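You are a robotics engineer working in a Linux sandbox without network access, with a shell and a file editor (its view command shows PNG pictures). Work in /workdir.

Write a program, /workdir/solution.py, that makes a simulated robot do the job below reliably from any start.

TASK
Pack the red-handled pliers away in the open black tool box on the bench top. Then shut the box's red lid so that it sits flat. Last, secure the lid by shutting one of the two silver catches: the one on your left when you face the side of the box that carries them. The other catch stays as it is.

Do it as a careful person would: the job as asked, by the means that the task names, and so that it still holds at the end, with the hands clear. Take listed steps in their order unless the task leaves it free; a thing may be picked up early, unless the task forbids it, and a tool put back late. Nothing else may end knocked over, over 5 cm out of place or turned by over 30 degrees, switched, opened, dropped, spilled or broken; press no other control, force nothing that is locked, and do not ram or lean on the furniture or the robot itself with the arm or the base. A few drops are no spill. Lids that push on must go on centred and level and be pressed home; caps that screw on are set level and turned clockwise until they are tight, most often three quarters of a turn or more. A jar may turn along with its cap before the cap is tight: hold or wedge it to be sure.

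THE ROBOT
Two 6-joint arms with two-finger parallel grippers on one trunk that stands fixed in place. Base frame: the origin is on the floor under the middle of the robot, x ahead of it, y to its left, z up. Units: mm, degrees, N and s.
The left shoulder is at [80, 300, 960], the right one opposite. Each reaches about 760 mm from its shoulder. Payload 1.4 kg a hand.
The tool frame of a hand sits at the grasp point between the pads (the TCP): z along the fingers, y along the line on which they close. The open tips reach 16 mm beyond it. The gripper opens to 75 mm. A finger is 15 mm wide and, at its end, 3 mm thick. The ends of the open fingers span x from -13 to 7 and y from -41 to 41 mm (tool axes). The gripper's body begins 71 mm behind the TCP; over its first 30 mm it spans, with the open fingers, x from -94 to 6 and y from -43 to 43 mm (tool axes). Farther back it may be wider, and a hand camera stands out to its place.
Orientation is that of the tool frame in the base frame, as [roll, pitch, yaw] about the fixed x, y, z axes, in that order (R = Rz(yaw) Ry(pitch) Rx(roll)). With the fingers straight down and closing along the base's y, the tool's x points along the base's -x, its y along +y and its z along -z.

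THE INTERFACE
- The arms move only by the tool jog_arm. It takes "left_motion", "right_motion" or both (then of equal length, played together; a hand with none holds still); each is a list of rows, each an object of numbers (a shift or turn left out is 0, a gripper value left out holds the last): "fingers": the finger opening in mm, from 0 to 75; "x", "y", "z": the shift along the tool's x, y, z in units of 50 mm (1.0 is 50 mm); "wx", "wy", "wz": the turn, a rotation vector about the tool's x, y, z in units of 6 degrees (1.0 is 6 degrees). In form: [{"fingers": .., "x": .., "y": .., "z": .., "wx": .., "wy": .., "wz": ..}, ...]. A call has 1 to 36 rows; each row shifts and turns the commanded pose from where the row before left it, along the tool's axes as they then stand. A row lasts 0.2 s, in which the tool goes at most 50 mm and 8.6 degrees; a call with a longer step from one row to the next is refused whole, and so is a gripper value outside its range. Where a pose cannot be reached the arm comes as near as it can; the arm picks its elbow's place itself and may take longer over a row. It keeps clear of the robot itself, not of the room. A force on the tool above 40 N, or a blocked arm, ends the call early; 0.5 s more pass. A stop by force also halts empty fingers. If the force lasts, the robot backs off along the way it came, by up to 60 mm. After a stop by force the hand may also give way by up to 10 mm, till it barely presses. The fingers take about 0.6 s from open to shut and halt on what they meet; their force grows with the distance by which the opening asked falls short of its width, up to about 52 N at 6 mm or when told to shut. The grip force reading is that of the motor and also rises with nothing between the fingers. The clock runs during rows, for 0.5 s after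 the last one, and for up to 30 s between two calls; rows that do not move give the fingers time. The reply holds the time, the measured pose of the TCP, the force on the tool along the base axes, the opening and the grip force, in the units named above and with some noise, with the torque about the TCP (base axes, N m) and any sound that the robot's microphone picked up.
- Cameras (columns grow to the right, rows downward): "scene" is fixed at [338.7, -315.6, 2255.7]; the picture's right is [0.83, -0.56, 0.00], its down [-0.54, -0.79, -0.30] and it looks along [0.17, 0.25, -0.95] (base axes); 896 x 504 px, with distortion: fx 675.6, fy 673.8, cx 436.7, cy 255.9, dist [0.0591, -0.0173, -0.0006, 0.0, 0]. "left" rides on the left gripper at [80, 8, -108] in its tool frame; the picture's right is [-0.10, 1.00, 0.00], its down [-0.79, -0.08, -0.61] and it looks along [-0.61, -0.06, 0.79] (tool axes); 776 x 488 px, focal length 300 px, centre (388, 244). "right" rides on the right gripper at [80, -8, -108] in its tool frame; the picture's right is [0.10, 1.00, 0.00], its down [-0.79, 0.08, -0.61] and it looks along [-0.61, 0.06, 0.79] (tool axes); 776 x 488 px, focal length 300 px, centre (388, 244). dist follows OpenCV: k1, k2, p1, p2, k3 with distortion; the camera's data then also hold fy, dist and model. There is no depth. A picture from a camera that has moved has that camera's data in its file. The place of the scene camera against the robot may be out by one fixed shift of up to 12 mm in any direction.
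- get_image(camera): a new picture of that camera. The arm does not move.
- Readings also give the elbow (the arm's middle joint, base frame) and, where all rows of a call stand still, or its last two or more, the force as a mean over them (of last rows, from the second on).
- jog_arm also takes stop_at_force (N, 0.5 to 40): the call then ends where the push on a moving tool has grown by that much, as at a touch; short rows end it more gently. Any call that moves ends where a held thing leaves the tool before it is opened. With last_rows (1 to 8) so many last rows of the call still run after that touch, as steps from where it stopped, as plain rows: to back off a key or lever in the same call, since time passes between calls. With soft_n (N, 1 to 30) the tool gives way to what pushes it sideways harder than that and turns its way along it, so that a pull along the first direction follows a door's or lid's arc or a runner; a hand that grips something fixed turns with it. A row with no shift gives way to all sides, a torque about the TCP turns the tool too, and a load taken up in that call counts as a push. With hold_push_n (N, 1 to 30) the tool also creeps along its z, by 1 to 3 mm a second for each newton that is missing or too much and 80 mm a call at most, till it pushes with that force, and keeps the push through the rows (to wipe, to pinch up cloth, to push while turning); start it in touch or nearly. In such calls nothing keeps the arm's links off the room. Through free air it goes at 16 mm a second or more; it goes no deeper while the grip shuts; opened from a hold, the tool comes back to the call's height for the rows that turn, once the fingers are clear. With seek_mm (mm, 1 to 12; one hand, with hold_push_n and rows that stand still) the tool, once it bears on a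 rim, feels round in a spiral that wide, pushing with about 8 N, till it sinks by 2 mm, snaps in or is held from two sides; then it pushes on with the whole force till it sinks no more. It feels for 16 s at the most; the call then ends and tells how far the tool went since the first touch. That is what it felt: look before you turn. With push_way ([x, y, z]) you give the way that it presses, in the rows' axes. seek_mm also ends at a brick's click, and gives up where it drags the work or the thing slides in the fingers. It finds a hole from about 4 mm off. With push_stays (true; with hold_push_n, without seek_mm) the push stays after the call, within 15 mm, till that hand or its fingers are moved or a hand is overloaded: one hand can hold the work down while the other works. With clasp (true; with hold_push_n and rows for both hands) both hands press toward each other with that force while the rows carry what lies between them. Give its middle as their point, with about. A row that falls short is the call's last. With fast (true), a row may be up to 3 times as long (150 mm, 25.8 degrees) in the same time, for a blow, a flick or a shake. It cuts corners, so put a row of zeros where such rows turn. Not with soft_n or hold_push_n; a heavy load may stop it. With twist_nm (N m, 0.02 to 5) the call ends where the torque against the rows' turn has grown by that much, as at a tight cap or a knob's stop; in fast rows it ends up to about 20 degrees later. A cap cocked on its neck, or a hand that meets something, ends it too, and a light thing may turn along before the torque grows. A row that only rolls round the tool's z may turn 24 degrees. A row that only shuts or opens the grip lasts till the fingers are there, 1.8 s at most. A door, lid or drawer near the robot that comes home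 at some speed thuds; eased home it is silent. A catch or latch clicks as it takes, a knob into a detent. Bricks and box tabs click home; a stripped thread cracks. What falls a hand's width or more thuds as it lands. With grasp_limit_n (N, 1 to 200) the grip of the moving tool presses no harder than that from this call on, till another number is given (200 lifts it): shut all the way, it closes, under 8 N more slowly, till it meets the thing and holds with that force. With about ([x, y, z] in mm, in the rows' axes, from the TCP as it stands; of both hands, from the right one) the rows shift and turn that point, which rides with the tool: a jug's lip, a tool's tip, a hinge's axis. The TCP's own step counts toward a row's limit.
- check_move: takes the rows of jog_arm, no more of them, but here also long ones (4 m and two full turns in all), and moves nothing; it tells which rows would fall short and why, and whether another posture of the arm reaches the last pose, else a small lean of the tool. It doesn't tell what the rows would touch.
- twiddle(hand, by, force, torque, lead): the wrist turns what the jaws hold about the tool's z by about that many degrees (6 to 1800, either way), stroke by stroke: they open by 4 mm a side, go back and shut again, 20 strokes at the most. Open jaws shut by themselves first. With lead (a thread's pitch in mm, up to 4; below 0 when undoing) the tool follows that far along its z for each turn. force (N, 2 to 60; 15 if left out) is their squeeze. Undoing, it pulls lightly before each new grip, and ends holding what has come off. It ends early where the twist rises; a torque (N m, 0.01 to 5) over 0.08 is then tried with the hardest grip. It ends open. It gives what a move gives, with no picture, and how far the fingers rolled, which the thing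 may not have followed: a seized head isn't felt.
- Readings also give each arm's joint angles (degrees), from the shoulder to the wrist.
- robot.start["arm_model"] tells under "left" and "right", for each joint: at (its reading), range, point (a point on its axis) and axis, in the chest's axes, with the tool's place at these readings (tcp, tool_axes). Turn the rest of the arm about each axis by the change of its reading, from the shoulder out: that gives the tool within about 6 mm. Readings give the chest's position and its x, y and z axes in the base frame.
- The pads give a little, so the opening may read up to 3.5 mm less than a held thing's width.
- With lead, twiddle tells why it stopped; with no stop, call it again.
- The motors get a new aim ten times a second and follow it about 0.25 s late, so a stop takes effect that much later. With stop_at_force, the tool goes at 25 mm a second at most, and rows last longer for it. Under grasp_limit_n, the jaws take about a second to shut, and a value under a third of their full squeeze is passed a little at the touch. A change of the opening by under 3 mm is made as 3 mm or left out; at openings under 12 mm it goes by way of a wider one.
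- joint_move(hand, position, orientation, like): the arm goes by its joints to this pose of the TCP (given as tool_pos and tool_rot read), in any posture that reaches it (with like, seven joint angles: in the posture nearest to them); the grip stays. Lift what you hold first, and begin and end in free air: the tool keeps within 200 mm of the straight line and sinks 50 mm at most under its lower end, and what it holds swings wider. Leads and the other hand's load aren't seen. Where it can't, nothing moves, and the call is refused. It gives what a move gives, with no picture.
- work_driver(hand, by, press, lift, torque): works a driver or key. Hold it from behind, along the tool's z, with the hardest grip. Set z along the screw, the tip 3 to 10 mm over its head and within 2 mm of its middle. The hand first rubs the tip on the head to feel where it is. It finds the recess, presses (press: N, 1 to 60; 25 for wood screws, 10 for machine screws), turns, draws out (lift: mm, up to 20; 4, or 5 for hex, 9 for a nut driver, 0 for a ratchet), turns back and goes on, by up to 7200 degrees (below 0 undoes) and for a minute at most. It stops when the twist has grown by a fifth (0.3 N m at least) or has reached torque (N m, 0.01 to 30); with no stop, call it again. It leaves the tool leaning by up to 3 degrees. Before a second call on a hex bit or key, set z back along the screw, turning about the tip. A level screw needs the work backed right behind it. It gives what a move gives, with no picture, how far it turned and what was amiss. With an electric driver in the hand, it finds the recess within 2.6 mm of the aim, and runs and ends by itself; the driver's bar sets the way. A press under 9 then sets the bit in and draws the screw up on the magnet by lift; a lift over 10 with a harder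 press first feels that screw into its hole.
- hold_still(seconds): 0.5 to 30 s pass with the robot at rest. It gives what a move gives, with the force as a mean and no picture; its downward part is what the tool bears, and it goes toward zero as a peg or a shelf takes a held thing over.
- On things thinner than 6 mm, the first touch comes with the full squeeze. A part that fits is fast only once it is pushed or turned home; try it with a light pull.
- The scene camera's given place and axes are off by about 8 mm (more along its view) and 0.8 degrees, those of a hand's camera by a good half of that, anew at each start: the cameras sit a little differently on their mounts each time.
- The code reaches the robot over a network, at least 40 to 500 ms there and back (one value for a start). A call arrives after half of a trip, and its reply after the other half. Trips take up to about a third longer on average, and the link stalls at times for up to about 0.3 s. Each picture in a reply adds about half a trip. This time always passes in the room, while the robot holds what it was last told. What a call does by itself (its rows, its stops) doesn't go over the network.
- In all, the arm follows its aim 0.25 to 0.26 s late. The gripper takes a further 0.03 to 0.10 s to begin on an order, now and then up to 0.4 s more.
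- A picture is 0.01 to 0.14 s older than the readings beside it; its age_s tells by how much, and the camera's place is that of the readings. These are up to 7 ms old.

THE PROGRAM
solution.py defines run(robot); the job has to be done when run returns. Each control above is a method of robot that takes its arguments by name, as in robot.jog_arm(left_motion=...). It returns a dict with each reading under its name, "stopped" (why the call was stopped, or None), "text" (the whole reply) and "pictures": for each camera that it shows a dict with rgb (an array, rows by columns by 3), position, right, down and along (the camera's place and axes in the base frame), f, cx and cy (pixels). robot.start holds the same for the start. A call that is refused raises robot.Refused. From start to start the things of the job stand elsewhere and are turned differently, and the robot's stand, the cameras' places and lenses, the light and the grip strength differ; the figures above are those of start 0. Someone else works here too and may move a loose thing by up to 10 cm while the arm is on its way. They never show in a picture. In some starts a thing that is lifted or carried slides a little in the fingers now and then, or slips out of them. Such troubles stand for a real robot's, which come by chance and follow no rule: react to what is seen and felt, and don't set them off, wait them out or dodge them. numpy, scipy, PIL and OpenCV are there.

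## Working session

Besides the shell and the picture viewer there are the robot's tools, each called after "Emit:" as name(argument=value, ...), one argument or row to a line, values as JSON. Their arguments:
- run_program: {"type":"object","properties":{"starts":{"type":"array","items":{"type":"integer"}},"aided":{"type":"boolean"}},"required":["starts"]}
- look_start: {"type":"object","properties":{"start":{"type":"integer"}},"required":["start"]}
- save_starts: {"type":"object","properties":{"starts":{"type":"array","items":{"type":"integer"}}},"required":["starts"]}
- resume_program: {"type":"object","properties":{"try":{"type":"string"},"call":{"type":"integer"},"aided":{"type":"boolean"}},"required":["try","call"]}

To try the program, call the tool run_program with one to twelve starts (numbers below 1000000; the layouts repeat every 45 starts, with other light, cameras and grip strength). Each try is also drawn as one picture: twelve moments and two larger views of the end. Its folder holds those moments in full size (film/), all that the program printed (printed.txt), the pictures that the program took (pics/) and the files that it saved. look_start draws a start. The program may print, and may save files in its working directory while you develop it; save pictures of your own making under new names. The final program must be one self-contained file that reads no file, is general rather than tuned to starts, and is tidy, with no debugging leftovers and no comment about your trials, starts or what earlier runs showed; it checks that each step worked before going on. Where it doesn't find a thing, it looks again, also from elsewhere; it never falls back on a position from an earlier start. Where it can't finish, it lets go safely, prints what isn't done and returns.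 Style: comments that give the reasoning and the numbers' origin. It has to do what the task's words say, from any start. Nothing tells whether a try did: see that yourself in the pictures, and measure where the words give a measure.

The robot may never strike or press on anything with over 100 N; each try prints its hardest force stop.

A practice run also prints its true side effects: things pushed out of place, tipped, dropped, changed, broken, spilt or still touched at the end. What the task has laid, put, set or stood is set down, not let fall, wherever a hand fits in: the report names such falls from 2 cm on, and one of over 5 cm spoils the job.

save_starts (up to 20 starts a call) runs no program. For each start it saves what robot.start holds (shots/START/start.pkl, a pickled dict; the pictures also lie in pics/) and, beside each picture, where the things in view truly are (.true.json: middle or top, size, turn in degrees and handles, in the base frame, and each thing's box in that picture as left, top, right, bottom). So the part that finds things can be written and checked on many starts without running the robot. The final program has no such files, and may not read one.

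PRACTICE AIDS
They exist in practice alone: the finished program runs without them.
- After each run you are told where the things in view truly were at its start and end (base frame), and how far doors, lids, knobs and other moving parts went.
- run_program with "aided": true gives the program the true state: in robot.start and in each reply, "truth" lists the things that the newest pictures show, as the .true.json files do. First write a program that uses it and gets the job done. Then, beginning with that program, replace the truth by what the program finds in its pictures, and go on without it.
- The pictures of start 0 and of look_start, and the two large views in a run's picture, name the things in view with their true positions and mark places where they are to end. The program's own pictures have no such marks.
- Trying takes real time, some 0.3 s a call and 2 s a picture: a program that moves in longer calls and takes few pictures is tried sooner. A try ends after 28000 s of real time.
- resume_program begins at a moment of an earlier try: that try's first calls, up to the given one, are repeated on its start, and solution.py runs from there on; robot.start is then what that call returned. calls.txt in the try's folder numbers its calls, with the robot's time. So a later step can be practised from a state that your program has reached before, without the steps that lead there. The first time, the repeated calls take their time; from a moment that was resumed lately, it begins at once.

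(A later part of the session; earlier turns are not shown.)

```bash
cd /workdir && cp -r src old/src_055 && cat src/1_geom.py src/3_rig.py
```

```text
"""Pack the red-handled pliers in the tool box, shut its lid and shut its left catch.

1. The scene camera finds the box roughly. Each hand's camera then views it from several sides,
   which tells how far that soft arm truly is from where its motors read it.
2. The right hand picks up the pliers, after swinging them round if it cannot close across them as they lie.
   It lays them on the box's floor, or passes them to the left hand where only that one reaches.
3. The left hand takes the lid by its near end and leads it down.
4. The left hand braces the box from behind while the right fingertips raise the catch and press it home.

Each step checks its result by sight, by the grip's width or by the catch's click, and is taken up again if it failed.
"""
import contextlib
import itertools

import cv2
import numpy as np
from scipy import ndimage
from scipy.spatial.transform import Rotation


class Trouble(Exception):
    """A step cannot be finished; the text says what is wrong."""


# ---------------------------------------------------------------- geometry
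# Poses are 4 x 4 matrices in mm, angles are degrees. All of these helpers take
# stacks of values, so that a planner can judge thousands of poses at once.

def shift(x=0.0, y=0.0, z=0.0):
    xyz = np.stack(np.broadcast_arrays(x, y, z), -1)
    pose = np.tile(np.eye(4), xyz.shape[:-1] + (1, 1))
    pose[..., :3, 3] = xyz
    return pose


def turn(axis, degrees):
    angle = np.radians(degrees)
    j, k = {'x': (1, 2), 'y': (2, 0), 'z': (0, 1)}[axis]
    pose = np.tile(np.eye(4), np.shape(angle) + (1, 1))
    pose[..., j, j] = pose[..., k, k] = np.cos(angle)
    pose[..., k, j], pose[..., j, k] = np.sin(angle), -np.sin(angle)
    return pose


def displacement(d):
    """The pose for six numbers: a shift and a rotation vector."""
    d = np.asarray(d, float)
    pose = shift(d[..., 0], d[..., 1], d[..., 2])
    rotation = Rotation.from_rotvec(d[..., 3:].reshape(-1, 3), degrees=True)
    pose[..., :3, :3] = rotation.as_matrix().reshape(d.shape[:-1] + (3, 3))
    return pose


def difference(a, b):
    """The displacement that leads from pose a to pose b, in a's axes."""
    step = inverse(a) @ b
    return np.concatenate([step[..., :3, 3], Rotation.from_matrix(step[..., :3, :3]).as_rotvec(degrees=True)], -1)


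def inverse(pose):
    return np.linalg.inv(pose)


def carry(pose, points):
    """Points (n x 3) of a frame, as seen from outside that frame."""
    return np.asarray(points) @ np.swapaxes(pose[..., :3, :3], -1, -2) + pose[..., None, :3, 3]


def length(v):
    return np.linalg.norm(v, axis=-1)


def unit(v):
    return v / (length(v)[..., None] + 1e-9)


def least(*values):
    return np.min(np.broadcast_arrays(*values), axis=0)


def slopes(function, x, step=0.05):
    """Numerical derivatives of a function, one for each entry of x, in the last axis."""
    base = function(x)
    return np.stack([(function(x + e) - base) / step for e in np.eye(len(x)) * step], -1)


def maximise(score, low, high, count=250, rounds=10):
    """Search a box of parameters: sample it, then resample ever closer round the best."""
    rng = np.random.default_rng(0)
    low, high = np.array(low, float), np.array(high, float)
    x = np.vstack([(low + high) / 2, rng.uniform(low, high, (count * 5, len(low)))])
    value = np.concatenate([score(part) for part in np.array_split(x, 5)])
    for i in range(rounds):
        best = np.argsort(-value)[:16]
        spread = 0.12 * 0.7 ** i * (high - low) * rng.normal(size=(count, len(low)))
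        new = np.clip(x[rng.choice(best, count)] + spread, low, high)
        x, value = np.vstack([x[best], new]), np.concatenate([value[best], score(new)])
    return x[value.argmax()], value.max()


# ---------------------------------------------------------------- the arms
# Link lengths and joint ranges are those of robot.start["arm_model"], without
# its idle third entry. The left arm is the mirror image of the right one.

SIDE = {'left': 1, 'right': -1}
OTHER = {'left': 'right', 'right': 'left'}
JOINT_LOW = np.array([-148, -88, 2, -88, 2, -118.0])
JOINT_HIGH = np.array([173, 118, 175, 88, 178, 118.0])
UPPER_ARM, FOREARM, FOREARM_ANGLE = 264.0, np.hypot(245, 60), np.degrees(np.arctan2(60, 245))
WRIST_TO_TCP = shift(44, 0, 166.3)
STIFFNESS = np.array([80, 80, 80, 10, 10, 10.0])    # N m/rad, from the joints' give under a known push
OPEN = 75.0
DOWN = turn('y', 180)                               # fingers down, camera toward the robot
TIP, TIP_RADIUS = shift(z=11), 5.0                  # the shut fingers' end, taken as a ball
WRIST_BALLS = np.array([(-58, 0, 0, 34), (-80, 0, 0, 34), (0, 0, -74, 42), (-40, 0, -45, 28)], float)
FOREARM_BALLS = np.array([(-x, 0, 0, 36) for x in (50, 100, 150, 200, 250)], float)
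# Which of an arm's balls count, where part of the hand is meant to touch something.
BEYOND_TIPS, BEYOND_FINGERS = np.r_[6:15, 21:56], np.r_[30:56]


def joint_room(q):
    """A degree counts as 3 mm; 3 degrees are kept for the joints' unknown offsets."""
    return 3 * (np.minimum(q - JOINT_LOW, JOINT_HIGH - q).min(-1) - 3)


class Arm:
    """The motion and the bulk of one arm, whose shoulder stands so many mm off its nominal place."""

    def __init__(self, hand, off=(0, 0, 0)):
        self.side = SIDE[hand]
        self.shoulder = shift(*np.add((60, 300 * self.side, 960), off))

    def links(self, q):
        """The frames of the forearm's end, the wrist and the tool for joint angles q."""
        q, s = np.moveaxis(np.asarray(q, float), -1, 0), -self.side
        forearm = (self.shoulder @ turn('z', s * q[0]) @ shift(x=20) @ turn('y', q[1])
                   @ shift(z=UPPER_ARM) @ turn('y', q[2] - 90) @ shift(245, 0, 60))
        wrist = forearm @ turn('y', q[3] + 90) @ shift(z=74)
        return forearm, wrist, wrist @ turn('x', s * (q[4] - 90)) @ turn('z', s * q[5]) @ WRIST_TO_TCP

    def tool(self, q):
        return self.links(q)[2]

    def reach(self, tool):
        """Joint angles for a tool pose, and the room left to the arm's limits (about mm; below 0: none)."""
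        s = -self.side
        wrist = inverse(self.shoulder) @ tool @ inverse(WRIST_TO_TCP)
        heading = np.degrees(np.arctan2(wrist[..., 1, 3], wrist[..., 0, 3]))
        wrist = turn('z', -heading) @ wrist
        pitch = np.arctan2(wrist[..., 0, 2], wrist[..., 2, 2])
        rest = turn('y', -np.degrees(pitch)) @ wrist
        ahead, up = wrist[..., 0, 3] - 20 - 74 * np.sin(pitch), wrist[..., 2, 3] - 74 * np.cos(pitch)
        span = np.hypot(ahead, up)
        bend = np.arccos(np.clip((span ** 2 - UPPER_ARM ** 2 - FOREARM ** 2) / (2 * UPPER_ARM * FOREARM), -1, 1))
        q2 = np.degrees(np.arctan2(ahead, up) - np.arctan2(FOREARM * np.sin(bend), UPPER_ARM + FOREARM * np.cos(bend)))
        q3 = np.degrees(bend) + FOREARM_ANGLE
        q4 = (np.degrees(pitch) - q2 - q3 + 180) % 360 - 180
        q5 = 90 + s * np.degrees(np.arctan2(-rest[..., 1, 2], rest[..., 2, 2]))
        q6 = s * np.degrees(np.arctan2(-rest[..., 0, 1], rest[..., 0, 0]))
        q = np.stack([s * heading, q2, q3, q4, q5, q6], -1)
        # In the last 2.5 mm of stretch (11 degrees of bend) the elbow's friction alone reads as a force of 40 N.
        return q, least(4 * (UPPER_ARM + FOREARM - 2.5 - span), joint_room(q))

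    def joints(self, tool):
        return self.reach(tool)[0]

    def bearing(self, place):
        """The heading from the shoulder to a place."""
        return np.degrees(np.arctan2(place[..., 1] - self.shoulder[1, 3], place[..., 0] - self.shoulder[0, 3]))

    def give(self, q, force):
        """How far beyond q the soft joints must be aimed for the TCP to push with this force."""
        here, there = self.tool(q)[..., None, :3, 3], self.tool(q[..., None, :] + 0.05 * np.eye(6))[..., :3, 3]
        return np.degrees((there - here) @ force / (1000 * np.radians(0.05)) / STIFFNESS)

    def parts(self, q, opening):
        """The arm as convex groups of balls, (centres, radii) for each, from its data sheet and its side views."""
        sections = [(13, -6, 4, 4), (0, -10, 4, 6), (-15, -22, 3, 9),
                    (-30, -40, 1, 13), (-45, -60, -2, 18), (-60, -76, -6, 24)]
        fingers = [[(x, side * (opening + thick) / 2, z, thick / 2)
                    for z, back, front, thick in sections for x in np.linspace(back, front, 2 if z > -20 else 3)]
                   for side in (-1, 1)]
        rail = [(x, y, -80, 14) for x in (-80, -44, -8) for y in (-36, 0, 36)]
        motors = [(-44, 0, z, 32) for z in (-112, -145, -178)] + [(-82, 0, -100, 16)]
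        camera = [(86, 8 * self.side, -116, 18)] + [(x, 6 * self.side, -115, 7) for x in (10, 35, 58)]
        forearm, wrist, tool = self.links(q)
        groups = [(tool, np.array(part, float)) for part in fingers + [rail, motors, camera]]
        groups += [(wrist, WRIST_BALLS), (forearm, FOREARM_BALLS)]
        return [(carry(frame, part[:, :3]), part[:, 3]) for frame, part in groups]

    def balls(self, q, opening, load=None):
        """All balls of the arm, and after them those of the pliers if it holds them in the pose load."""
        centres, radii = zip(*self.parts(q, opening), *([] if load is None else [pliers_balls(self.tool(q) @ load)]))
        return np.concatenate(centres, -2), np.concatenate(radii)

    def blocks(self, q):
        """The arm as an obstacle to the other one."""
        forearm, wrist, tool = self.links(q)
        return [(tool, (-30, -45, -30), (8, 45, 16)), (tool, (-94, -62, -100), (8, 62, -30)),
                (tool, (-76, -32, -210), (-12, 32, -100)), (tool, (0, -26, -134), (104, 26, -98)),
                (wrist, (-114, -40, -116), (42, 40, 34)), (forearm, (-290, -40, -60), (40, 40, 40))]


# ---------------------------------------------------------------- the things
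# Sizes were measured in calibrated pictures. The box's frame has its origin on the
# bench under its middle, x along the box away from the robot and y toward the hinge.

BENCH, BENCH_EDGE = 860.0, 530.0                    # its top, and the farthest that its front edge lies
BOX_FLOOR, RIM, LID_TOP = 3.0, 123.0, 178.0
HINGE, LID_OPEN = (106.0, RIM), 105.0
# The catches are on the -y side. Facing that side one looks along +y, with -x on one's left.
LEFT_CATCH, RIGHT_CATCH, CATCH_OPEN = -112.0, 112.0, 90.0


def lid_frame(angle):
    """Carries points of the shut lid to where they are at this opening angle."""
    return shift(0, *HINGE) @ turn('x', -angle) @ inverse(shift(0, *HINGE))


def catch_frame(x, angle):
    """Origin on the pivot; the plate runs 70 mm along z, with its outer face at y = -15."""
    return shift(x, -108, 91) @ turn('x', angle)


# The pliers' frame has x toward the head, y across the handles, and its origin at their middle.
PLIERS_HEIGHT = 8.0                                 # of that origin, when they lie flat
PIVOT, PLIERS_CENTRE = 46.0, 10.0                   # the x of the rivet, and of their centre of mass
PLIERS_WEIGHT = np.array([0, 0, 2.0])               # N, going by the arm's sag
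PLIERS_BALLS = np.array([(x, side * y, 0, 7) for side in (-1, 1) for x, y in
                         ((-80, 20), (-58, 21), (-36, 20), (-14, 19), (8, 15), (34, 6), (56, 5), (79, 1))], float)


def spread_out(points, spread):
    """Where points of the shut pliers are when the handles stand open by this angle."""
    x, y = points[:, 0] - PIVOT, points[:, 1]
    angle = np.radians(np.asarray(spread)[..., None] / 2) * np.sign(x * y)
    cos, sin = np.cos(angle), np.sin(angle)
    return np.stack(np.broadcast_arrays(PIVOT + x * cos - y * sin, x * sin + y * cos, points[:, 2]), -1)


def pliers_balls(pose, spread=0.0):
    return carry(pose, spread_out(PLIERS_BALLS[:, :3], spread)), PLIERS_BALLS[:, 3]


def pliers_width(x, spread=0.0):
    shut = np.interp(x, [-86, -40, -10, 12, 32, 70, 86], [53, 54, 50, 44, 24, 24, 13])
    return shut + np.abs(x - PIVOT) * np.radians(spread)


# ---------------------------------------------------------------- clearance
# An obstacle is a block: (frame, low corner, high corner).

def block_distance(points, frame, low, high):
    low, high = np.array(low, np.float32), np.array(high, np.float32)
    local = carry(inverse(frame).astype(np.float32), points)
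    x, y, z = (np.abs(local[..., i] - (low[i] + high[i]) / 2) - (high[i] - low[i]) / 2 for i in range(3))
    outside = np.sqrt(np.maximum(x, 0) ** 2 + np.maximum(y, 0) ** 2 + np.maximum(z, 0) ** 2)
    return outside + np.minimum(np.maximum(np.maximum(x, y), z), 0)


def clearance(balls, blocks, which=slice(None)):
    centres, radii = balls[0][..., which, :].astype(np.float32), balls[1][which]
    return least(*[(block_distance(centres, *block) - radii).min(-1) for block in blocks])


def gap(balls, others):
    a, b = balls[0].astype(np.float32), others[0].astype(np.float32)
    square = (a * a).sum(-1)[..., None] + (b * b).sum(-1)[..., None, :] - 2 * a @ np.swapaxes(b, -1, -2)
    return (np.sqrt(np.maximum(square, 0)) - (balls[1][:, None] + others[1]).astype(np.float32)).min((-1, -2))


def bench_block(layer=0):
    return [(np.eye(4), (470, -1200, 700), (1300, 1200, BENCH + layer))]


def room_blocks(box):
    """The robot's trunk and mast, and room kept free for what else stands on the bench."""
    base = np.eye(4)
    return [(base, (-150, -450, 0), (150, 450, 890)), (base, (-150, -60, 0), (40, 60, 2000)),
            (base, (870, -1200, BENCH), (1300, 1200, 1120)), (base, (380, 590, BENCH), (900, 1200, 1010)),
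            (base, (470, -1200, BENCH), (900, -680, 1120)), (box, (-260, 104, 0), (400, 600, 62))]


def body_blocks(box):
    return [(box, (-200, -104, 0), (-196, 104, RIM)), (box, (196, -104, 0), (200, 104, RIM)),
            (box, (-200, -104, 0), (200, -100, RIM)), (box, (-200, 100, 0), (200, 104, RIM))]


def solid_box(box):
    return [(box, (-200, -104, 0), (200, 104, RIM))]


def lid_block(box, angle):
    return [(box @ lid_frame(angle), (-200, -104, RIM), (200, 104, LID_TOP))]


def lid_fittings(box, angle):
    """The carry bar, and the keepers and lip on the lid's free edge."""
    frame = box @ lid_frame(angle)
    return [(frame, (-76, -8, LID_TOP), (76, 8, 220)), (frame, (-132, -120, RIM), (132, -104, RIM + 16))]


def catch_block(box, x, angle=CATCH_OPEN):
    return [(box @ catch_frame(x, angle), (-18, -15, 0), (18, 1, 70))]


# ---------------------------------------------------------------- what the robot knows
# The fingertips lie up to 30 mm from where the motors read them, and the cameras are not quite where
# they are said to be. One Kalman filter therefore estimates, from every picture, the places of the
# things together with the errors of the arms (joint offsets, a shifted shoulder) and of the cameras.

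BOX, PLIERS, SCENE = slice(0, 3), slice(3, 6), slice(6, 12)
OFFSETS = {'left': slice(12, 18), 'right': slice(27, 33)}
SHOULDER = {'left': slice(18, 21), 'right': slice(33, 36)}
MOUNT = {'left': slice(21, 27), 'right': slice(36, 42)}
OFFSET_SPREAD = np.array([0.6, 0.5, 0.4, 2.2, 2.0, 2.2])    # adds up to the stated 2 to 6 degrees at the hand
SHOULDER_SPREAD = np.array([9, 4, 2])                       # measured with the hand cameras
MOUNT_SPREAD = np.array([4.5, 4.5, 7, 0.45, 0.45, 0.45])    # a good half of the scene camera's stated errors
SCENE_SPREAD = np.array([10, 10, 14, 0.7, 0.7, 0.7])
FRICTION = np.array([0.15, 0.42, 0.38, 0.42, 0.3, 0.27])    # a little under the degrees by which each joint trails


def lying(place, height):
    """The pose of a thing that lies at place = (x, y, yaw)."""
    place = np.asarray(place, float)
    return shift(place[..., 0], place[..., 1], height) @ turn('z', place[..., 2])


def box_pose(x):
    return lying(x[BOX], BENCH)


def tool_pose(hand, read_angles, x):
    return Arm(hand, x[SHOULDER[hand]]).tool(read_angles + x[OFFSETS[hand]])


class Belief:
    def __init__(self, x, covariance):
        self.x, self.covariance = x, covariance

    def reset(self, part, value, spread):
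        """A belief in which this part is known only so roughly, as after a thing was moved."""
        x, covariance = self.x.copy(), self.covariance.copy()
        x[part] = value
        covariance[part, :] = covariance[:, part] = 0
        covariance[part, part] = np.diag(np.square(spread))
        return Belief(x, covariance)

    def loosen(self, part, spread):
        """A belief in which this part may have drifted by so much."""
        covariance = self.covariance.copy()
        covariance[part, part] += np.diag(np.square(spread))
        return Belief(self.x, covariance)

    def observe(self, view, outline, relative, slack, width, screens=(), bend=lambda d, points: points):
        """Match an outline whose pose in the camera's frame is relative(x), give or take slack (mm, degrees).

        A seventh parameter is left to bend it. Returns the match and the belief that follows from it."""
        expected = relative(self.x)
        slope = slopes(lambda x: difference(expected, relative(x)), self.x)
        root = np.linalg.cholesky(slope @ self.covariance @ slope.T + np.diag(np.repeat(slack, 3) ** 2))
        match = Match(view, outline, lambda d: expected @ displacement(d[..., :6] @ root.T), bend, 7, width, screens)
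        gain = self.covariance @ slope.T @ np.linalg.inv(root).T
        learnt = np.eye(6) - np.linalg.inv(np.eye(7) + match.information)[:6, :6]
        return match, Belief(self.x + gain @ match.d[:6], self.covariance - gain @ learnt @ gain.T)


class Rig:
    """The robot, moved and read in true coordinates as far as the belief knows them."""

    def __init__(self, robot):
        self.robot, self.reading, self.clicked = robot, robot.start, False
        arm = np.r_[OFFSET_SPREAD, SHOULDER_SPREAD, MOUNT_SPREAD]
        self.belief = Belief(np.zeros(42), np.diag(np.r_[np.ones(6), SCENE_SPREAD, arm, arm] ** 2))
        self.mount = {hand: inverse(self.read_pose(hand)) @ given_pose(robot.start['pictures'][hand]) for hand in SIDE}
        self.command = {hand: self.read_angles(hand) for hand in SIDE}
        self.lag = {hand: np.zeros(6) for hand in SIDE}
        self.bias = {hand: np.zeros(6) for hand in SIDE}
        self.astray = {hand: False for hand in SIDE}
        self.load = {hand: None for hand in SIDE}   # the pliers' pose in the tool's frame, while it holds them

    def read_pose(self, hand):
        pose = shift(*self.reading[hand + '_tool_pos'])
        pose[:3, :3] = Rotation.from_euler('xyz', self.reading[hand + '_tool_rot'], degrees=True).as_matrix()
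        return pose

    def read_angles(self, hand):
        """From the tool's pose, which is read more finely than the joints are."""
        return Arm(hand).joints(self.read_pose(hand))

    def arm(self, hand):
        return Arm(hand, self.belief.x[SHOULDER[hand]])

    def angles(self, hand):
        return self.read_angles(hand) + self.belief.x[OFFSETS[hand]]

    def tool(self, hand):
        return self.arm(hand).tool(self.angles(hand))

    def camera(self, hand, x):
        """The hand camera's pose in the tool's frame, for the filter's state x."""
        return self.mount[hand] @ displacement(x[MOUNT[hand]])

    def distance(self, hand, tool):
        return length((self.tool(hand) - tool)[:3, 3])

    def opening(self, hand):
        return self.reading[hand + '_width']

    def holds(self, hand):
        return self.load[hand] is not None

    def picture(self, camera, hands=SIDE):
        """A new view with these hands' arms masked, and the camera's pose as a function of the filter's state."""
        view = View(self.robot.get_image(camera=camera)['pictures'][camera])
        if camera == 'scene':
            def pose(x):
                return view.given @ displacement(x[SCENE])
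        else:
            q = Arm(camera).joints(view.given @ inverse(self.mount[camera]))

            def pose(x):
                return tool_pose(camera, q, x) @ self.camera(camera, x)
        view.pose, view.pose_for = pose(self.belief.x), pose
        for hand in hands:
            parts = self.arm(hand).parts(self.angles(hand), self.opening(hand))
            for centres, radii in parts[:4] if hand == camera else parts:
                view.hide_balls(centres, radii, 6)
        if camera in SIDE:      # the fingers' square roots, which loom large so near the lens
            width = self.opening(camera) / 2 + 27
            view.hide(carry(self.tool(camera), corners((-40, -width, -72), (6, width, -62))), 6)
        return view

    def learn_mount(self, hand, views):
        """The fingers stand still in their camera's pictures, and stay dark where all else is bright at times."""
        view = View(self.robot.start['pictures'][hand])
        view.maps = np.min([view.maps] + [v.maps for v in views], 0)
        match, belief = self.belief.observe(view, fingers_outline(self.opening(hand)),
                                            lambda x: inverse(self.camera(hand, x)), (0.4, 0.1), 2)
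        if match.share > 0.8:
            self.belief = belief
        return match.share > 0.8

    def jog(self, motions, **options):
        """Play rows, given for each hand that moves; False if the robot stopped short."""
        return self.note(self.robot.jog_arm(**{hand + '_motion': rows for hand, rows in motions.items()}, **options))

    def note(self, reading):
        self.reading = reading
        self.clicked = self.clicked or 'click' in reading['text'].partition('heard:')[2]
        short = [hand for hand in SIDE if hand + ' hand out of reach' in reading['text']]
        for hand in SIDE:
            if self.opening(hand) < 9:      # the pliers are nowhere thinner than 13 mm, so they have slipped out
                self.load[hand] = None
            if reading['stopped'] or hand in short:
                self.lose_aim(hand)         # a stop leaves both aims where the tools have got to
        return not reading['stopped'] and not short

    def lose_aim(self, hand):
        self.command[hand], self.lag[hand], self.bias[hand] = self.read_angles(hand), np.zeros(6), np.zeros(6)
        self.astray[hand] = True

    def fix_aim(self, hand):
        """Rows are steps from the aim, which a stop leaves unknown by the joints' sag. A joint move sets it anew."""
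        self.lose_aim(hand)
        command = self.command[hand] + Arm(hand).give(self.angles(hand), PLIERS_WEIGHT * self.holds(hand))
        pose = Arm(hand).tool(command)
        turned = Rotation.from_matrix(pose[:3, :3]).as_euler('xyz', degrees=True)
        with contextlib.suppress(self.robot.Refused):       # as at the very end of the arm's reach
            if self.note(self.robot.joint_move(hand=hand, position=pose[:3, 3].tolist(), orientation=turned.tolist(),
                                               like=list(self.reading[hand + '_joint angles']))):
                self.command[hand], self.astray[hand] = command, False

    def grip(self, hand, opening, force=200):
        # A row that does nothing but open the fingers under load turns the aim; one with the slightest shift does not.
        rows = [{'fingers': float(opening), 'z': 0.001}] + [{}] * 5 if opening else [{'fingers': 0.0}, {}, {}]
        self.jog({hand: rows}, grasp_limit_n=force)
        return self.opening(hand)

    def aim(self, hand, commands, pace=30):
        """Lead the motors through these joint angles at so many mm a row; False if the robot stopped short."""
        commands = np.vstack([self.command[hand], np.clip(commands, JOINT_LOW, JOINT_HIGH)])
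        fine = resample(commands, np.linspace(0, 1, 20 * len(commands)))
        poses = Arm(hand).tool(fine)
        steps = difference(poses[:-1], poses[1:])
        cost = np.maximum(length(steps[:, :3]) / pace, length(steps[:, 3:]) / min(7, pace / 3))     # in rows
        cost = np.r_[0, np.cumsum(cost + 1e-9)]
        count = int(cost[-1]) + 2
        marks = np.r_[0, np.linspace(0.4 / count, 1 - 0.4 / count, count), 1] * cost[-1]    # short first and last rows
        rows = rows_through(hand, resample(fine, np.interp(marks, cost, np.linspace(0, 1, len(fine))))) + [{}]
        drift = np.sqrt(cost[-1] * pace / 500)      # the errors change a little with the posture
        self.belief = self.belief.loosen(OFFSETS[hand], 0.1 * drift * OFFSET_SPREAD).loosen(SHOULDER[hand], [drift] * 3)
        for first in range(0, len(rows), 36):
            if not self.jog({hand: rows[first:first + 36]}):
                return False
        self.command[hand] = commands[-1]
        return True

    def squeeze(self, forces):
        """Hands that already touch something push harder by these forces, and ease off again.

        It is all one call, so that the pushes rise and fall together and none outlasts it."""
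        shares = np.r_[np.linspace(0, 1, 7), 1, np.linspace(1, 0, 7)][:, None]
        bends = {hand: Arm(hand).give(self.angles(hand), force) for hand, force in forces.items()}
        return self.jog({hand: rows_through(hand, self.command[hand] + shares * bend) for hand, bend in bends.items()})

    def follow(self, hand, path, pace=30, push=(0, 0, 0)):
        """Go through these true joint angles, leading each joint by its friction; push is a force (N) at each."""
        commands, last = [], self.angles(hand)
        for q, force in zip(path, np.broadcast_to(push + PLIERS_WEIGHT * self.holds(hand), (len(path), 3))):
            self.lag[hand] = np.clip(self.lag[hand] + 3 * (q - last), -FRICTION, FRICTION)
            lead = self.bias[hand] + self.lag[hand] + Arm(hand).give(q, force)
            commands.append(q - self.belief.x[OFFSETS[hand]] + lead)
            last = q
        return self.aim(hand, commands, pace)

    def settle(self, hand, tool, tolerance=2.0):
        """In free air, work off what the soft joints are short of the place they were last sent to."""
        for _ in range(4):
            miss = tool[:3, 3] - self.tool(hand)[:3, 3]
            if not tolerance < length(miss) < 20:       # more than that is no sag, but a stop
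                break
            # The elbow sticks and then jumps by a degree, so the other joints do most of it.
            slope = slopes(lambda q: Arm(hand).tool(q)[:3, 3], self.angles(hand))
            shares = slope.T * np.array([1, 1, 0.4, 3, 3, 0])[:, None]
            step = 0.9 * shares @ np.linalg.solve(slope @ shares + np.eye(3), miss)
            lag = np.clip(self.lag[hand] + 3 * step, -FRICTION, FRICTION)
            command = self.command[hand] + step + lag - self.lag[hand]
            self.bias[hand], self.lag[hand] = self.bias[hand] + step, lag
            self.aim(hand, [command], 8)

    def line(self, hand, tool, pace=10, push=(0, 0, 0)):
        """Straight to a pose."""
        here = self.tool(hand)
        poses = here @ displacement(np.linspace(0, 1, 9)[1:, None] * difference(here, tool))
        return self.follow(hand, self.arm(hand).joints(poses), pace, push)

    def place(self, hand, tool, tolerance=2.0):
        """Straight to a pose in free air, and exactly."""
        for _ in range(2):
            self.line(hand, tool)
            self.settle(hand, tool, tolerance)
            if self.distance(hand, tool) < 20:
                return
            self.fix_aim(hand)
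        raise Trouble('the %s hand does not get to its place' % hand)


def resample(points, shares):
    return np.stack([np.interp(shares, np.linspace(0, 1, len(points)), column) for column in points.T], -1)


def rows_through(hand, commands):
    poses = Arm(hand).tool(commands)
    steps = difference(poses[:-1], poses[1:]) / (50, 50, 50, 6, 6, 6)
    return [dict(zip(('x', 'y', 'z', 'wx', 'wy', 'wz'), step.tolist())) for step in steps]
```

```bash
cd /workdir && cat src/4_sight.py src/5_moves.py src/8_run.py
```

```text
# ---------------------------------------------------------------- finding the things

CELL = 4.0      # of a map of the bench within the right arm's reach, at the height of flat things
CELLS = np.array([[(x, y, BENCH + 6) for y in np.arange(-760, 200, CELL)] for x in np.arange(420, 920, CELL)])


def first_of_the_best(tries):
    """Of (match, belief) pairs that fit about equally well, the earliest, which assumes the least change."""
    most = max(match.found for match, _ in tries)
    return next(pair for pair in tries if pair[0].found >= 0.92 * most)


class Sight(Rig):
    """Keeps track of the box, the pliers and what lies about them."""

    def __init__(self, robot):
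        super().__init__(robot)
        self.lid, self.box_known = LID_OPEN, False
        self.spread, self.pliers_known = 0.0, False
        self.clutter = np.zeros(CELLS.shape[:2], bool)

    @property
    def box(self):
        return box_pose(self.belief.x)

    @property
    def pliers(self):
        return lying(self.belief.x[PLIERS], BENCH + PLIERS_HEIGHT)

    def box_blocks(self):
        return (body_blocks(self.box) + lid_block(self.box, self.lid) + lid_fittings(self.box, self.lid)
                + catch_block(self.box, LEFT_CATCH) + catch_block(self.box, RIGHT_CATCH))

    def look(self, camera):
        """Take a picture, and bring the belief up to date by the box's outline in it."""
        view = self.picture(camera)
        tries = [self.match_box(view, self.belief)] if self.box_known else []
        if not tries or (tries[0][0].seen > 60 and tries[0][0].share < 0.55):
            # Not where it was, or not seen yet. A place elsewhere has to fit clearly better.
            tries += [self.match_box(view, self.belief.reset(BOX, place, (25, 25, 7)))
                      for place in self.box_guesses(view)]
        scores = [match.found * (1.3 if self.box_known and i == 0 else 1) for i, (match, _) in enumerate(tries)]
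        view.has_box = False
        if tries:
            match, belief = tries[int(np.argmax(scores))]
            if match.found >= 25 and match.share >= 0.5:
                self.belief, self.box_known, view.has_box = belief, True, True
                view.pose = view.pose_for(belief.x)
        return view

    def box_stayed(self, hand):
        """A last look before the hand closes in. It refines the box's place; False if someone has moved the box."""
        ends = [(-200, 0, 0), (200, 0, 0)]
        before = carry(self.box, ends)
        if not self.look(hand).has_box:
            self.look('scene')
        return length(carry(self.box, ends) - before).max() < 20

    def match_box(self, view, belief, lid=None):
        return belief.observe(view, lambda eye: box_outline(eye, self.lid if lid is None else lid),
                              lambda x: inverse(view.pose_for(x)) @ box_pose(x), (1.0, 0.2), 5)

    def fit_lid(self, camera):
        """Take a picture, and settle which of these angles the lid stands at: shut, ajar or open."""
        view = self.picture(camera)
        tries = [self.match_box(view, self.belief, lid) + (lid,) for lid in (0, 6, 12, LID_OPEN)]
        match, belief, lid = max(tries, key=lambda t: t[0].quality)
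        if match.found < 40 or match.share < 0.55:
            return False
        self.belief, self.lid = belief, lid
        return True

    def box_guesses(self, view):
        """Places to try, from the large red patches: one of them is the lid."""
        lid_middle = carry(lid_frame(self.lid), [(0, 0, RIM + 35)])[0]
        for patch in red_patches(view)[:2]:
            x, y, _ = np.median(view.on_level(patch, BENCH + lid_middle[2]), 0)
            if len(patch) > 1500 and 400 < x < 1000 and abs(y) < 560:
                for yaw in range(-54, 55, 18):
                    yield (*((x, y) - carry(turn('z', yaw), [lid_middle])[0, :2]), yaw)

    def match_pliers(self, view, belief, pose, slack, spread):
        """As Belief.observe, for pliers at pose(x) that stand open by about so much; the match tells by how much."""
        match, belief = belief.observe(view, pliers_outline, lambda x: inverse(view.pose_for(x)) @ pose(x), slack, 3,
                                       self.box_blocks(), lambda d, points: spread_out(points, spread + 5 * d[..., 6]))
        match.spread = max(0.0, spread + 5 * match.d[6])
        match.good = match.found >= 35 and match.share > 0.62
        return match, belief

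    def pliers_guesses(self, view, height, inside):
        """Places and spreads to try, from each red patch that may be a handle."""
        lid = (self.box @ lid_frame(self.lid), (-212, -125, RIM - 12), (212, 116, LID_TOP + 12))
        for patch in red_patches(view):
            spots = view.on_level(patch, height)
            spots = spots[~behind(view.pose[:3, 3], spots, *lid)]
            if len(spots) < 0.7 * len(patch):
                continue
            x, y, _ = middle = (np.percentile(spots, 5, 0) + np.percentile(spots, 95, 0)) / 2
            in_box = block_distance(middle[None], *solid_box(self.box)[0])[0] < 0
            if in_box == inside and 440 < x < 950 and -750 < y < 450:
                # Its long axis gives that handle's direction, but not its sign, nor which handle it is.
                axis = np.linalg.eigh(np.cov(spots[:, :2].T))[1][:, 1]
                guesses = []
                for flip, side, spread in itertools.product((0, 180), (-1, 1), (0, 24)):
                    yaw = np.degrees(np.arctan2(axis[1], axis[0])) + flip + side * (spread / 2 + 3)
                    handle = spread_out(np.array([(-35, 19 * side, 0)]), spread)
                    guesses.append(((*carry(lying((x, y, yaw), 0), -handle)[0, :2], yaw), spread))
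                yield guesses

    def find_pliers(self, view, inside=False):
        """Search a view for the pliers, lying on the bench or else inside the box."""
        height = BENCH + PLIERS_HEIGHT + inside * BOX_FLOOR

        def attempt(belief, spread):
            return self.match_pliers(view, belief, lambda x: lying(x[PLIERS], height), (1.0, 0.5), spread)

        tries = []
        if self.pliers_known and not inside:
            tries.append(attempt(self.belief.loosen(PLIERS, (4, 4, 2)), self.spread))
            match = tries[0][0]     # where they are expected, less will do: from close by only part of them shows
            match.good = match.found >= 25 and match.share > 0.5
        for guesses in itertools.islice(self.pliers_guesses(view, height, inside), 4):
            if any(match.good and match.share > 0.8 for match, _ in tries):
                break
            tries += [attempt(self.belief.reset(PLIERS, place, (12, 12, 6)), spread) for place, spread in guesses]
        tries = [(match, belief) for match, belief in tries if match.good]
        if tries:
            match, self.belief = first_of_the_best(tries)
            self.spread, self.pliers_known = match.spread, True
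            view.pose = view.pose_for(self.belief.x)
            self.note_clutter(view)
        return bool(tries)

    def note_clutter(self, view):
        """Map the sharp edges on the bench: those of other things, and its own. Stains and shadows are softer."""
        light, square = np.log(view.rgb + 15), np.ones((5, 5), np.uint8)
        sharp = (cv2.dilate(light, square) - cv2.erode(light, square)).max(-1) > 0.24
        hidden = cv2.dilate(view.hidden, square, iterations=10) > 0
        eye, points = view.pose[:3, 3], CELLS.reshape(-1, 3)
        pixels = view.project(points)
        seen = view.shows(pixels) & (sample(hidden[None], 0, pixels.round()) == 0) & (unit(eye - points)[:, 2] > 0.6)
        for frame, low, high in self.box_blocks() + solid_box(self.box):
            seen &= ~behind(eye, points, frame, np.subtract(low, 15), np.add(high, 15))
        self.clutter.flat[seen] = sample(sharp[None], 0, pixels[seen].round())
        self.clutter.flat[length(points[:, None] - pliers_balls(self.pliers, self.spread)[0]).min(1) < 22] = False

    def free_room(self, points):
        """How far these points are, over the bench, from anything on that map. Hollows under 80 mm count as full."""
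        near = ndimage.distance_transform_edt(np.pad(~self.clutter, 1)) * CELL <= 40
        room = 40 - ndimage.distance_transform_edt(near) * CELL
        cells = 1 + np.moveaxis(points - CELLS[0, 0], -1, 0)[:2] / CELL
        return ndimage.map_coordinates(room, cells, order=1, mode='nearest')


# ---------------------------------------------------------------- moving about

def pointing(place, heading, tilt, roll=0.0):
    """A tool pose whose fingers lean from straight down toward a heading."""
    attitude = turn('z', heading) @ turn('y', -np.asarray(tilt)) @ DOWN @ turn('z', roll)
    return shift(*np.moveaxis(place, -1, 0)) @ attitude


def resting(hand):
    """Drawn back from the bench, out of the other arm's way and the scene camera's."""
    return pointing(np.array([270, 340.0 * SIDE[hand], 1010]), 10 * SIDE[hand], 10)


class Mover(Sight):
    """Plans and drives collision-free moves."""

    def obstacles(self, hand):
        """All that a hand passes at a distance: flat things on the bench count as a 20 mm layer."""
        other = OTHER[hand]
        return (bench_block(20) + room_blocks(self.box) + self.box_blocks() + self.arm(other).blocks(self.angles(other))
                + ([(self.tool(other) @ self.load[other], (-88, -28, -8), (88, 28, 8))] if self.holds(other) else []))

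    def balls(self, hand, q):
        return self.arm(hand).balls(q, self.opening(hand), self.load[hand])

    def over_bench(self, hand, q):
        """How far in from the bench's edge the carried pliers are, so that a slip would not take them to the floor."""
        return (self.arm(hand).tool(q) @ self.load[hand])[..., 0, 3] - BENCH_EDGE if self.holds(hand) else np.inf

    def over_box(self, hand, q):
        """How far the carried pliers would be from the box, should they swing down in the fingers."""
        if not self.holds(hand):
            return np.inf
        tool = self.arm(hand).tool(q)
        (centres, radii), grip = pliers_balls(tool @ self.load[hand]), tool[..., None, :3, 3]
        ways = [unit(unit(centres - grip) - (0, 0, down)) for down in (0.6, 1.5, 9)]
        reach = length(centres - grip)[..., None]
        return least(*[clearance((grip + reach * way, radii), solid_box(self.box)) for way in ways])

    def route(self, hand, goal, blocks):
        """A path of joint angles: straight, or bent as little as keeps 35 mm clear (less near its ends)."""
        start, t = self.angles(hand), np.linspace(0, 1, 21)[:, None]

        def path(bends):
            aside = (1 - t) * bends[..., None, :6] + t * bends[..., None, 6:]
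            return start + t * (goal - start) + 3 * t * (1 - t) * aside

        def rooms(bends):
            q = path(bends)
            return np.stack(np.broadcast_arrays(least(clearance(self.balls(hand, q), blocks), 35 + joint_room(q)),
                                                20 + self.over_bench(hand, q) / 3, 25 + self.over_box(hand, q)), -1)

        def score(bends):       # the arm's own clearance counts most
            return np.minimum((rooms(bends) - wanted).min(-2), 0) @ (1, 0.7, 0.3) - 0.06 * length(bends)

        bends = np.zeros(12)
        straight = rooms(bends)
        wanted = least(35, straight[0] - 2 + 120 * t, straight[-1] - 2 + 120 * t[::-1])
        if (straight < wanted).any():
            reach = np.tile([50, 70, 70, 70, 50, 50], 2)
            bends, _ = maximise(score, -reach, reach, 120, 12)
            if (rooms(bends) < np.minimum(wanted - 2, 15))[:, :2].any():
                raise Trouble('the %s arm has no clear way' % hand)
        return path(bends)

    def travel(self, hand, tool, pace=35):
        """Through free air to a pose. A slip in either hand stops the robot, but is no reason not to go on."""
        for _ in range(3):
            if self.astray[hand]:
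                self.fix_aim(hand)
            self.bias[hand] = np.zeros(6)
            path = self.route(hand, self.arm(hand).joints(tool), self.obstacles(hand))
            self.follow(hand, path[1:], pace)
            if self.distance(hand, tool) < 25:
                return
            if self.reading['stopped'] and 'left the tool' not in self.reading['stopped']:
                break
            self.lose_aim(hand)
        raise Trouble('the %s arm was stopped on its way' % hand)

    def parked(self, hand):
        return self.distance(hand, resting(hand)) < 40

    def park(self, hand):
        if not self.parked(hand) and not self.holds(hand):
            self.travel(hand, resting(hand))

    def lift_off(self, hand):
        """Ease a push, then draw the fingers back along themselves."""
        clear = self.tool(hand) @ shift(z=-50)
        for _ in range(3):      # the robot stops once if it takes the lid for a held thing that slips
            if self.follow(hand, [self.angles(hand)], 12) and self.line(hand, clear):
                break

    def face(self, hand, target, eye, roll=0.0):
        """Bring the hand's camera as near to eye as is safe, so that a point shows above the fingers in its picture."""
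        arm, blocks = self.arm(hand), self.obstacles(hand)

        def score(q):
            camera = arm.tool(q) @ self.mount[hand]
            sight = unit(carry(inverse(camera), [target])[..., 0, :])
            room = clearance(self.balls(hand, q), blocks)
            return (4 * np.minimum(room - 50, 0) - length(camera[..., :3, 3] - eye)
                    - 400 * length(sight - unit(np.array([0, -0.36, 1]))) - 0.5 * np.abs(q[..., 5] - roll))

        q, _ = maximise(score, (-60, -30, 35, -70, 25, -100), (75, 90, 150, 75, 155, 100), 150)
        self.travel(hand, arm.tool(q))

    def view_from(self, hand, target, eye, roll=0.0):
        self.face(hand, target, eye, roll)
        return self.look(hand)

    def find_box(self):
        self.look('scene')
        for hand in SIDE:       # a wrist may start right beside the open lid, so it draws back more than it rises
            self.line(hand, shift(x=-70, z=40) @ self.tool(hand), 25)
        for _ in range(3):
            if self.look('scene').has_box:
                return
            for hand in SIDE:
                self.line(hand, resting(hand), 25)
                if self.look(hand).has_box:
                    return
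        raise Trouble('the tool box was not found')

    def survey(self):
        """Look the scene over afresh, with both arms out of the picture."""
        for hand in SIDE:
            self.park(hand)
        self.belief = self.belief.loosen(BOX, (8, 8, 2))
        return self.look('scene')

    def calibrate(self, hand):
        """Views of the box from several sides, with the wrist turned differently, give the arm's errors."""
        self.grip(hand, OPEN)
        middle, side = carry(self.box, [(-40, 40, 110)])[0], SIDE[hand]
        eyes = [(340, 260 * side, 1200), (400, middle[1] + 80 * side, 1260), (480, middle[1] + 400 * side, 1180)]
        before, views = self.belief, []
        for round_ in range(3):
            views += [self.view_from(hand, middle, np.add(eye, (-40 * round_, 0, 40 * round_)), roll * (-1) ** round_)
                      for eye, roll in zip(eyes, (0, 40, -40))]
            # Go through them again, the clearest first, so that no doubtful one misleads the rest.
            self.belief = before
            mounted, left = self.learn_mount(hand, views), list(views)
            while left:
                tries = [self.match_box(view, self.belief) + (view,) for view in left]
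                match, belief, view = max(tries, key=lambda t: t[0].found * t[0].share ** 3)
                if match.found < 40 or match.share < 0.6:
                    break
                self.belief = belief
                left.remove(view)
            if len(views) - len(left) >= 3 and (mounted or round_ == 2):
                return
        raise Trouble("the %s hand's camera does not find the tool box" % hand)


# ---------------------------------------------------------------- the job

def get_ready(arms):
    arms.find_box()
    for hand in SIDE:
        arms.park(OTHER[hand])
        arms.calibrate(hand)


def stand_clear(arms):
    """Draw back from whatever the hands are at, the one that pushes first. A hand with the pliers keeps them."""
    for hand in ('right', 'left'):
        if not arms.parked(hand) and not arms.holds(hand):
            if arms.reading[hand + '_grip_force'] > 5 and arms.opening(hand) > 9:
                arms.grip(hand, OPEN)
            arms.lift_off(hand)
    for hand in ('right', 'left'):
        arms.park(hand)


def attempt(arms, step, *more):
    """Carry out a step; what went wrong, if anything."""
    try:
        step(arms, *more)
    except (Trouble, arms.robot.Refused) as trouble:
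        return str(trouble)


STEPS = [(get_ready, 'finding the tool box'), (pack_pliers, 'packing the pliers'),
         (shut_lid, 'shutting the lid'), (shut_catch, 'shutting the left catch')]


def run(robot):
    arms = Mover(robot)
    for i, (step, _) in enumerate(STEPS):
        for _ in range(4):      # each step takes up its work from whatever state it finds
            trouble = attempt(arms, step)
            if not trouble:
                break
            if arms.box_known:
                attempt(arms, stand_clear)
                attempt(arms, Mover.survey)
        else:
            print('Not done: %s; %s.' % (', '.join(name for _, name in STEPS[i:]), trouble))
            break
    for hand in filter(arms.holds, SIDE):
        if attempt(arms, put_back, hand) and arms.holds(hand):
            print('The %s hand still has the pliers, as it found no place to set them down.' % hand)
    if arms.box_known and attempt(arms, stand_clear):
        print('The hands are not drawn back.')
```

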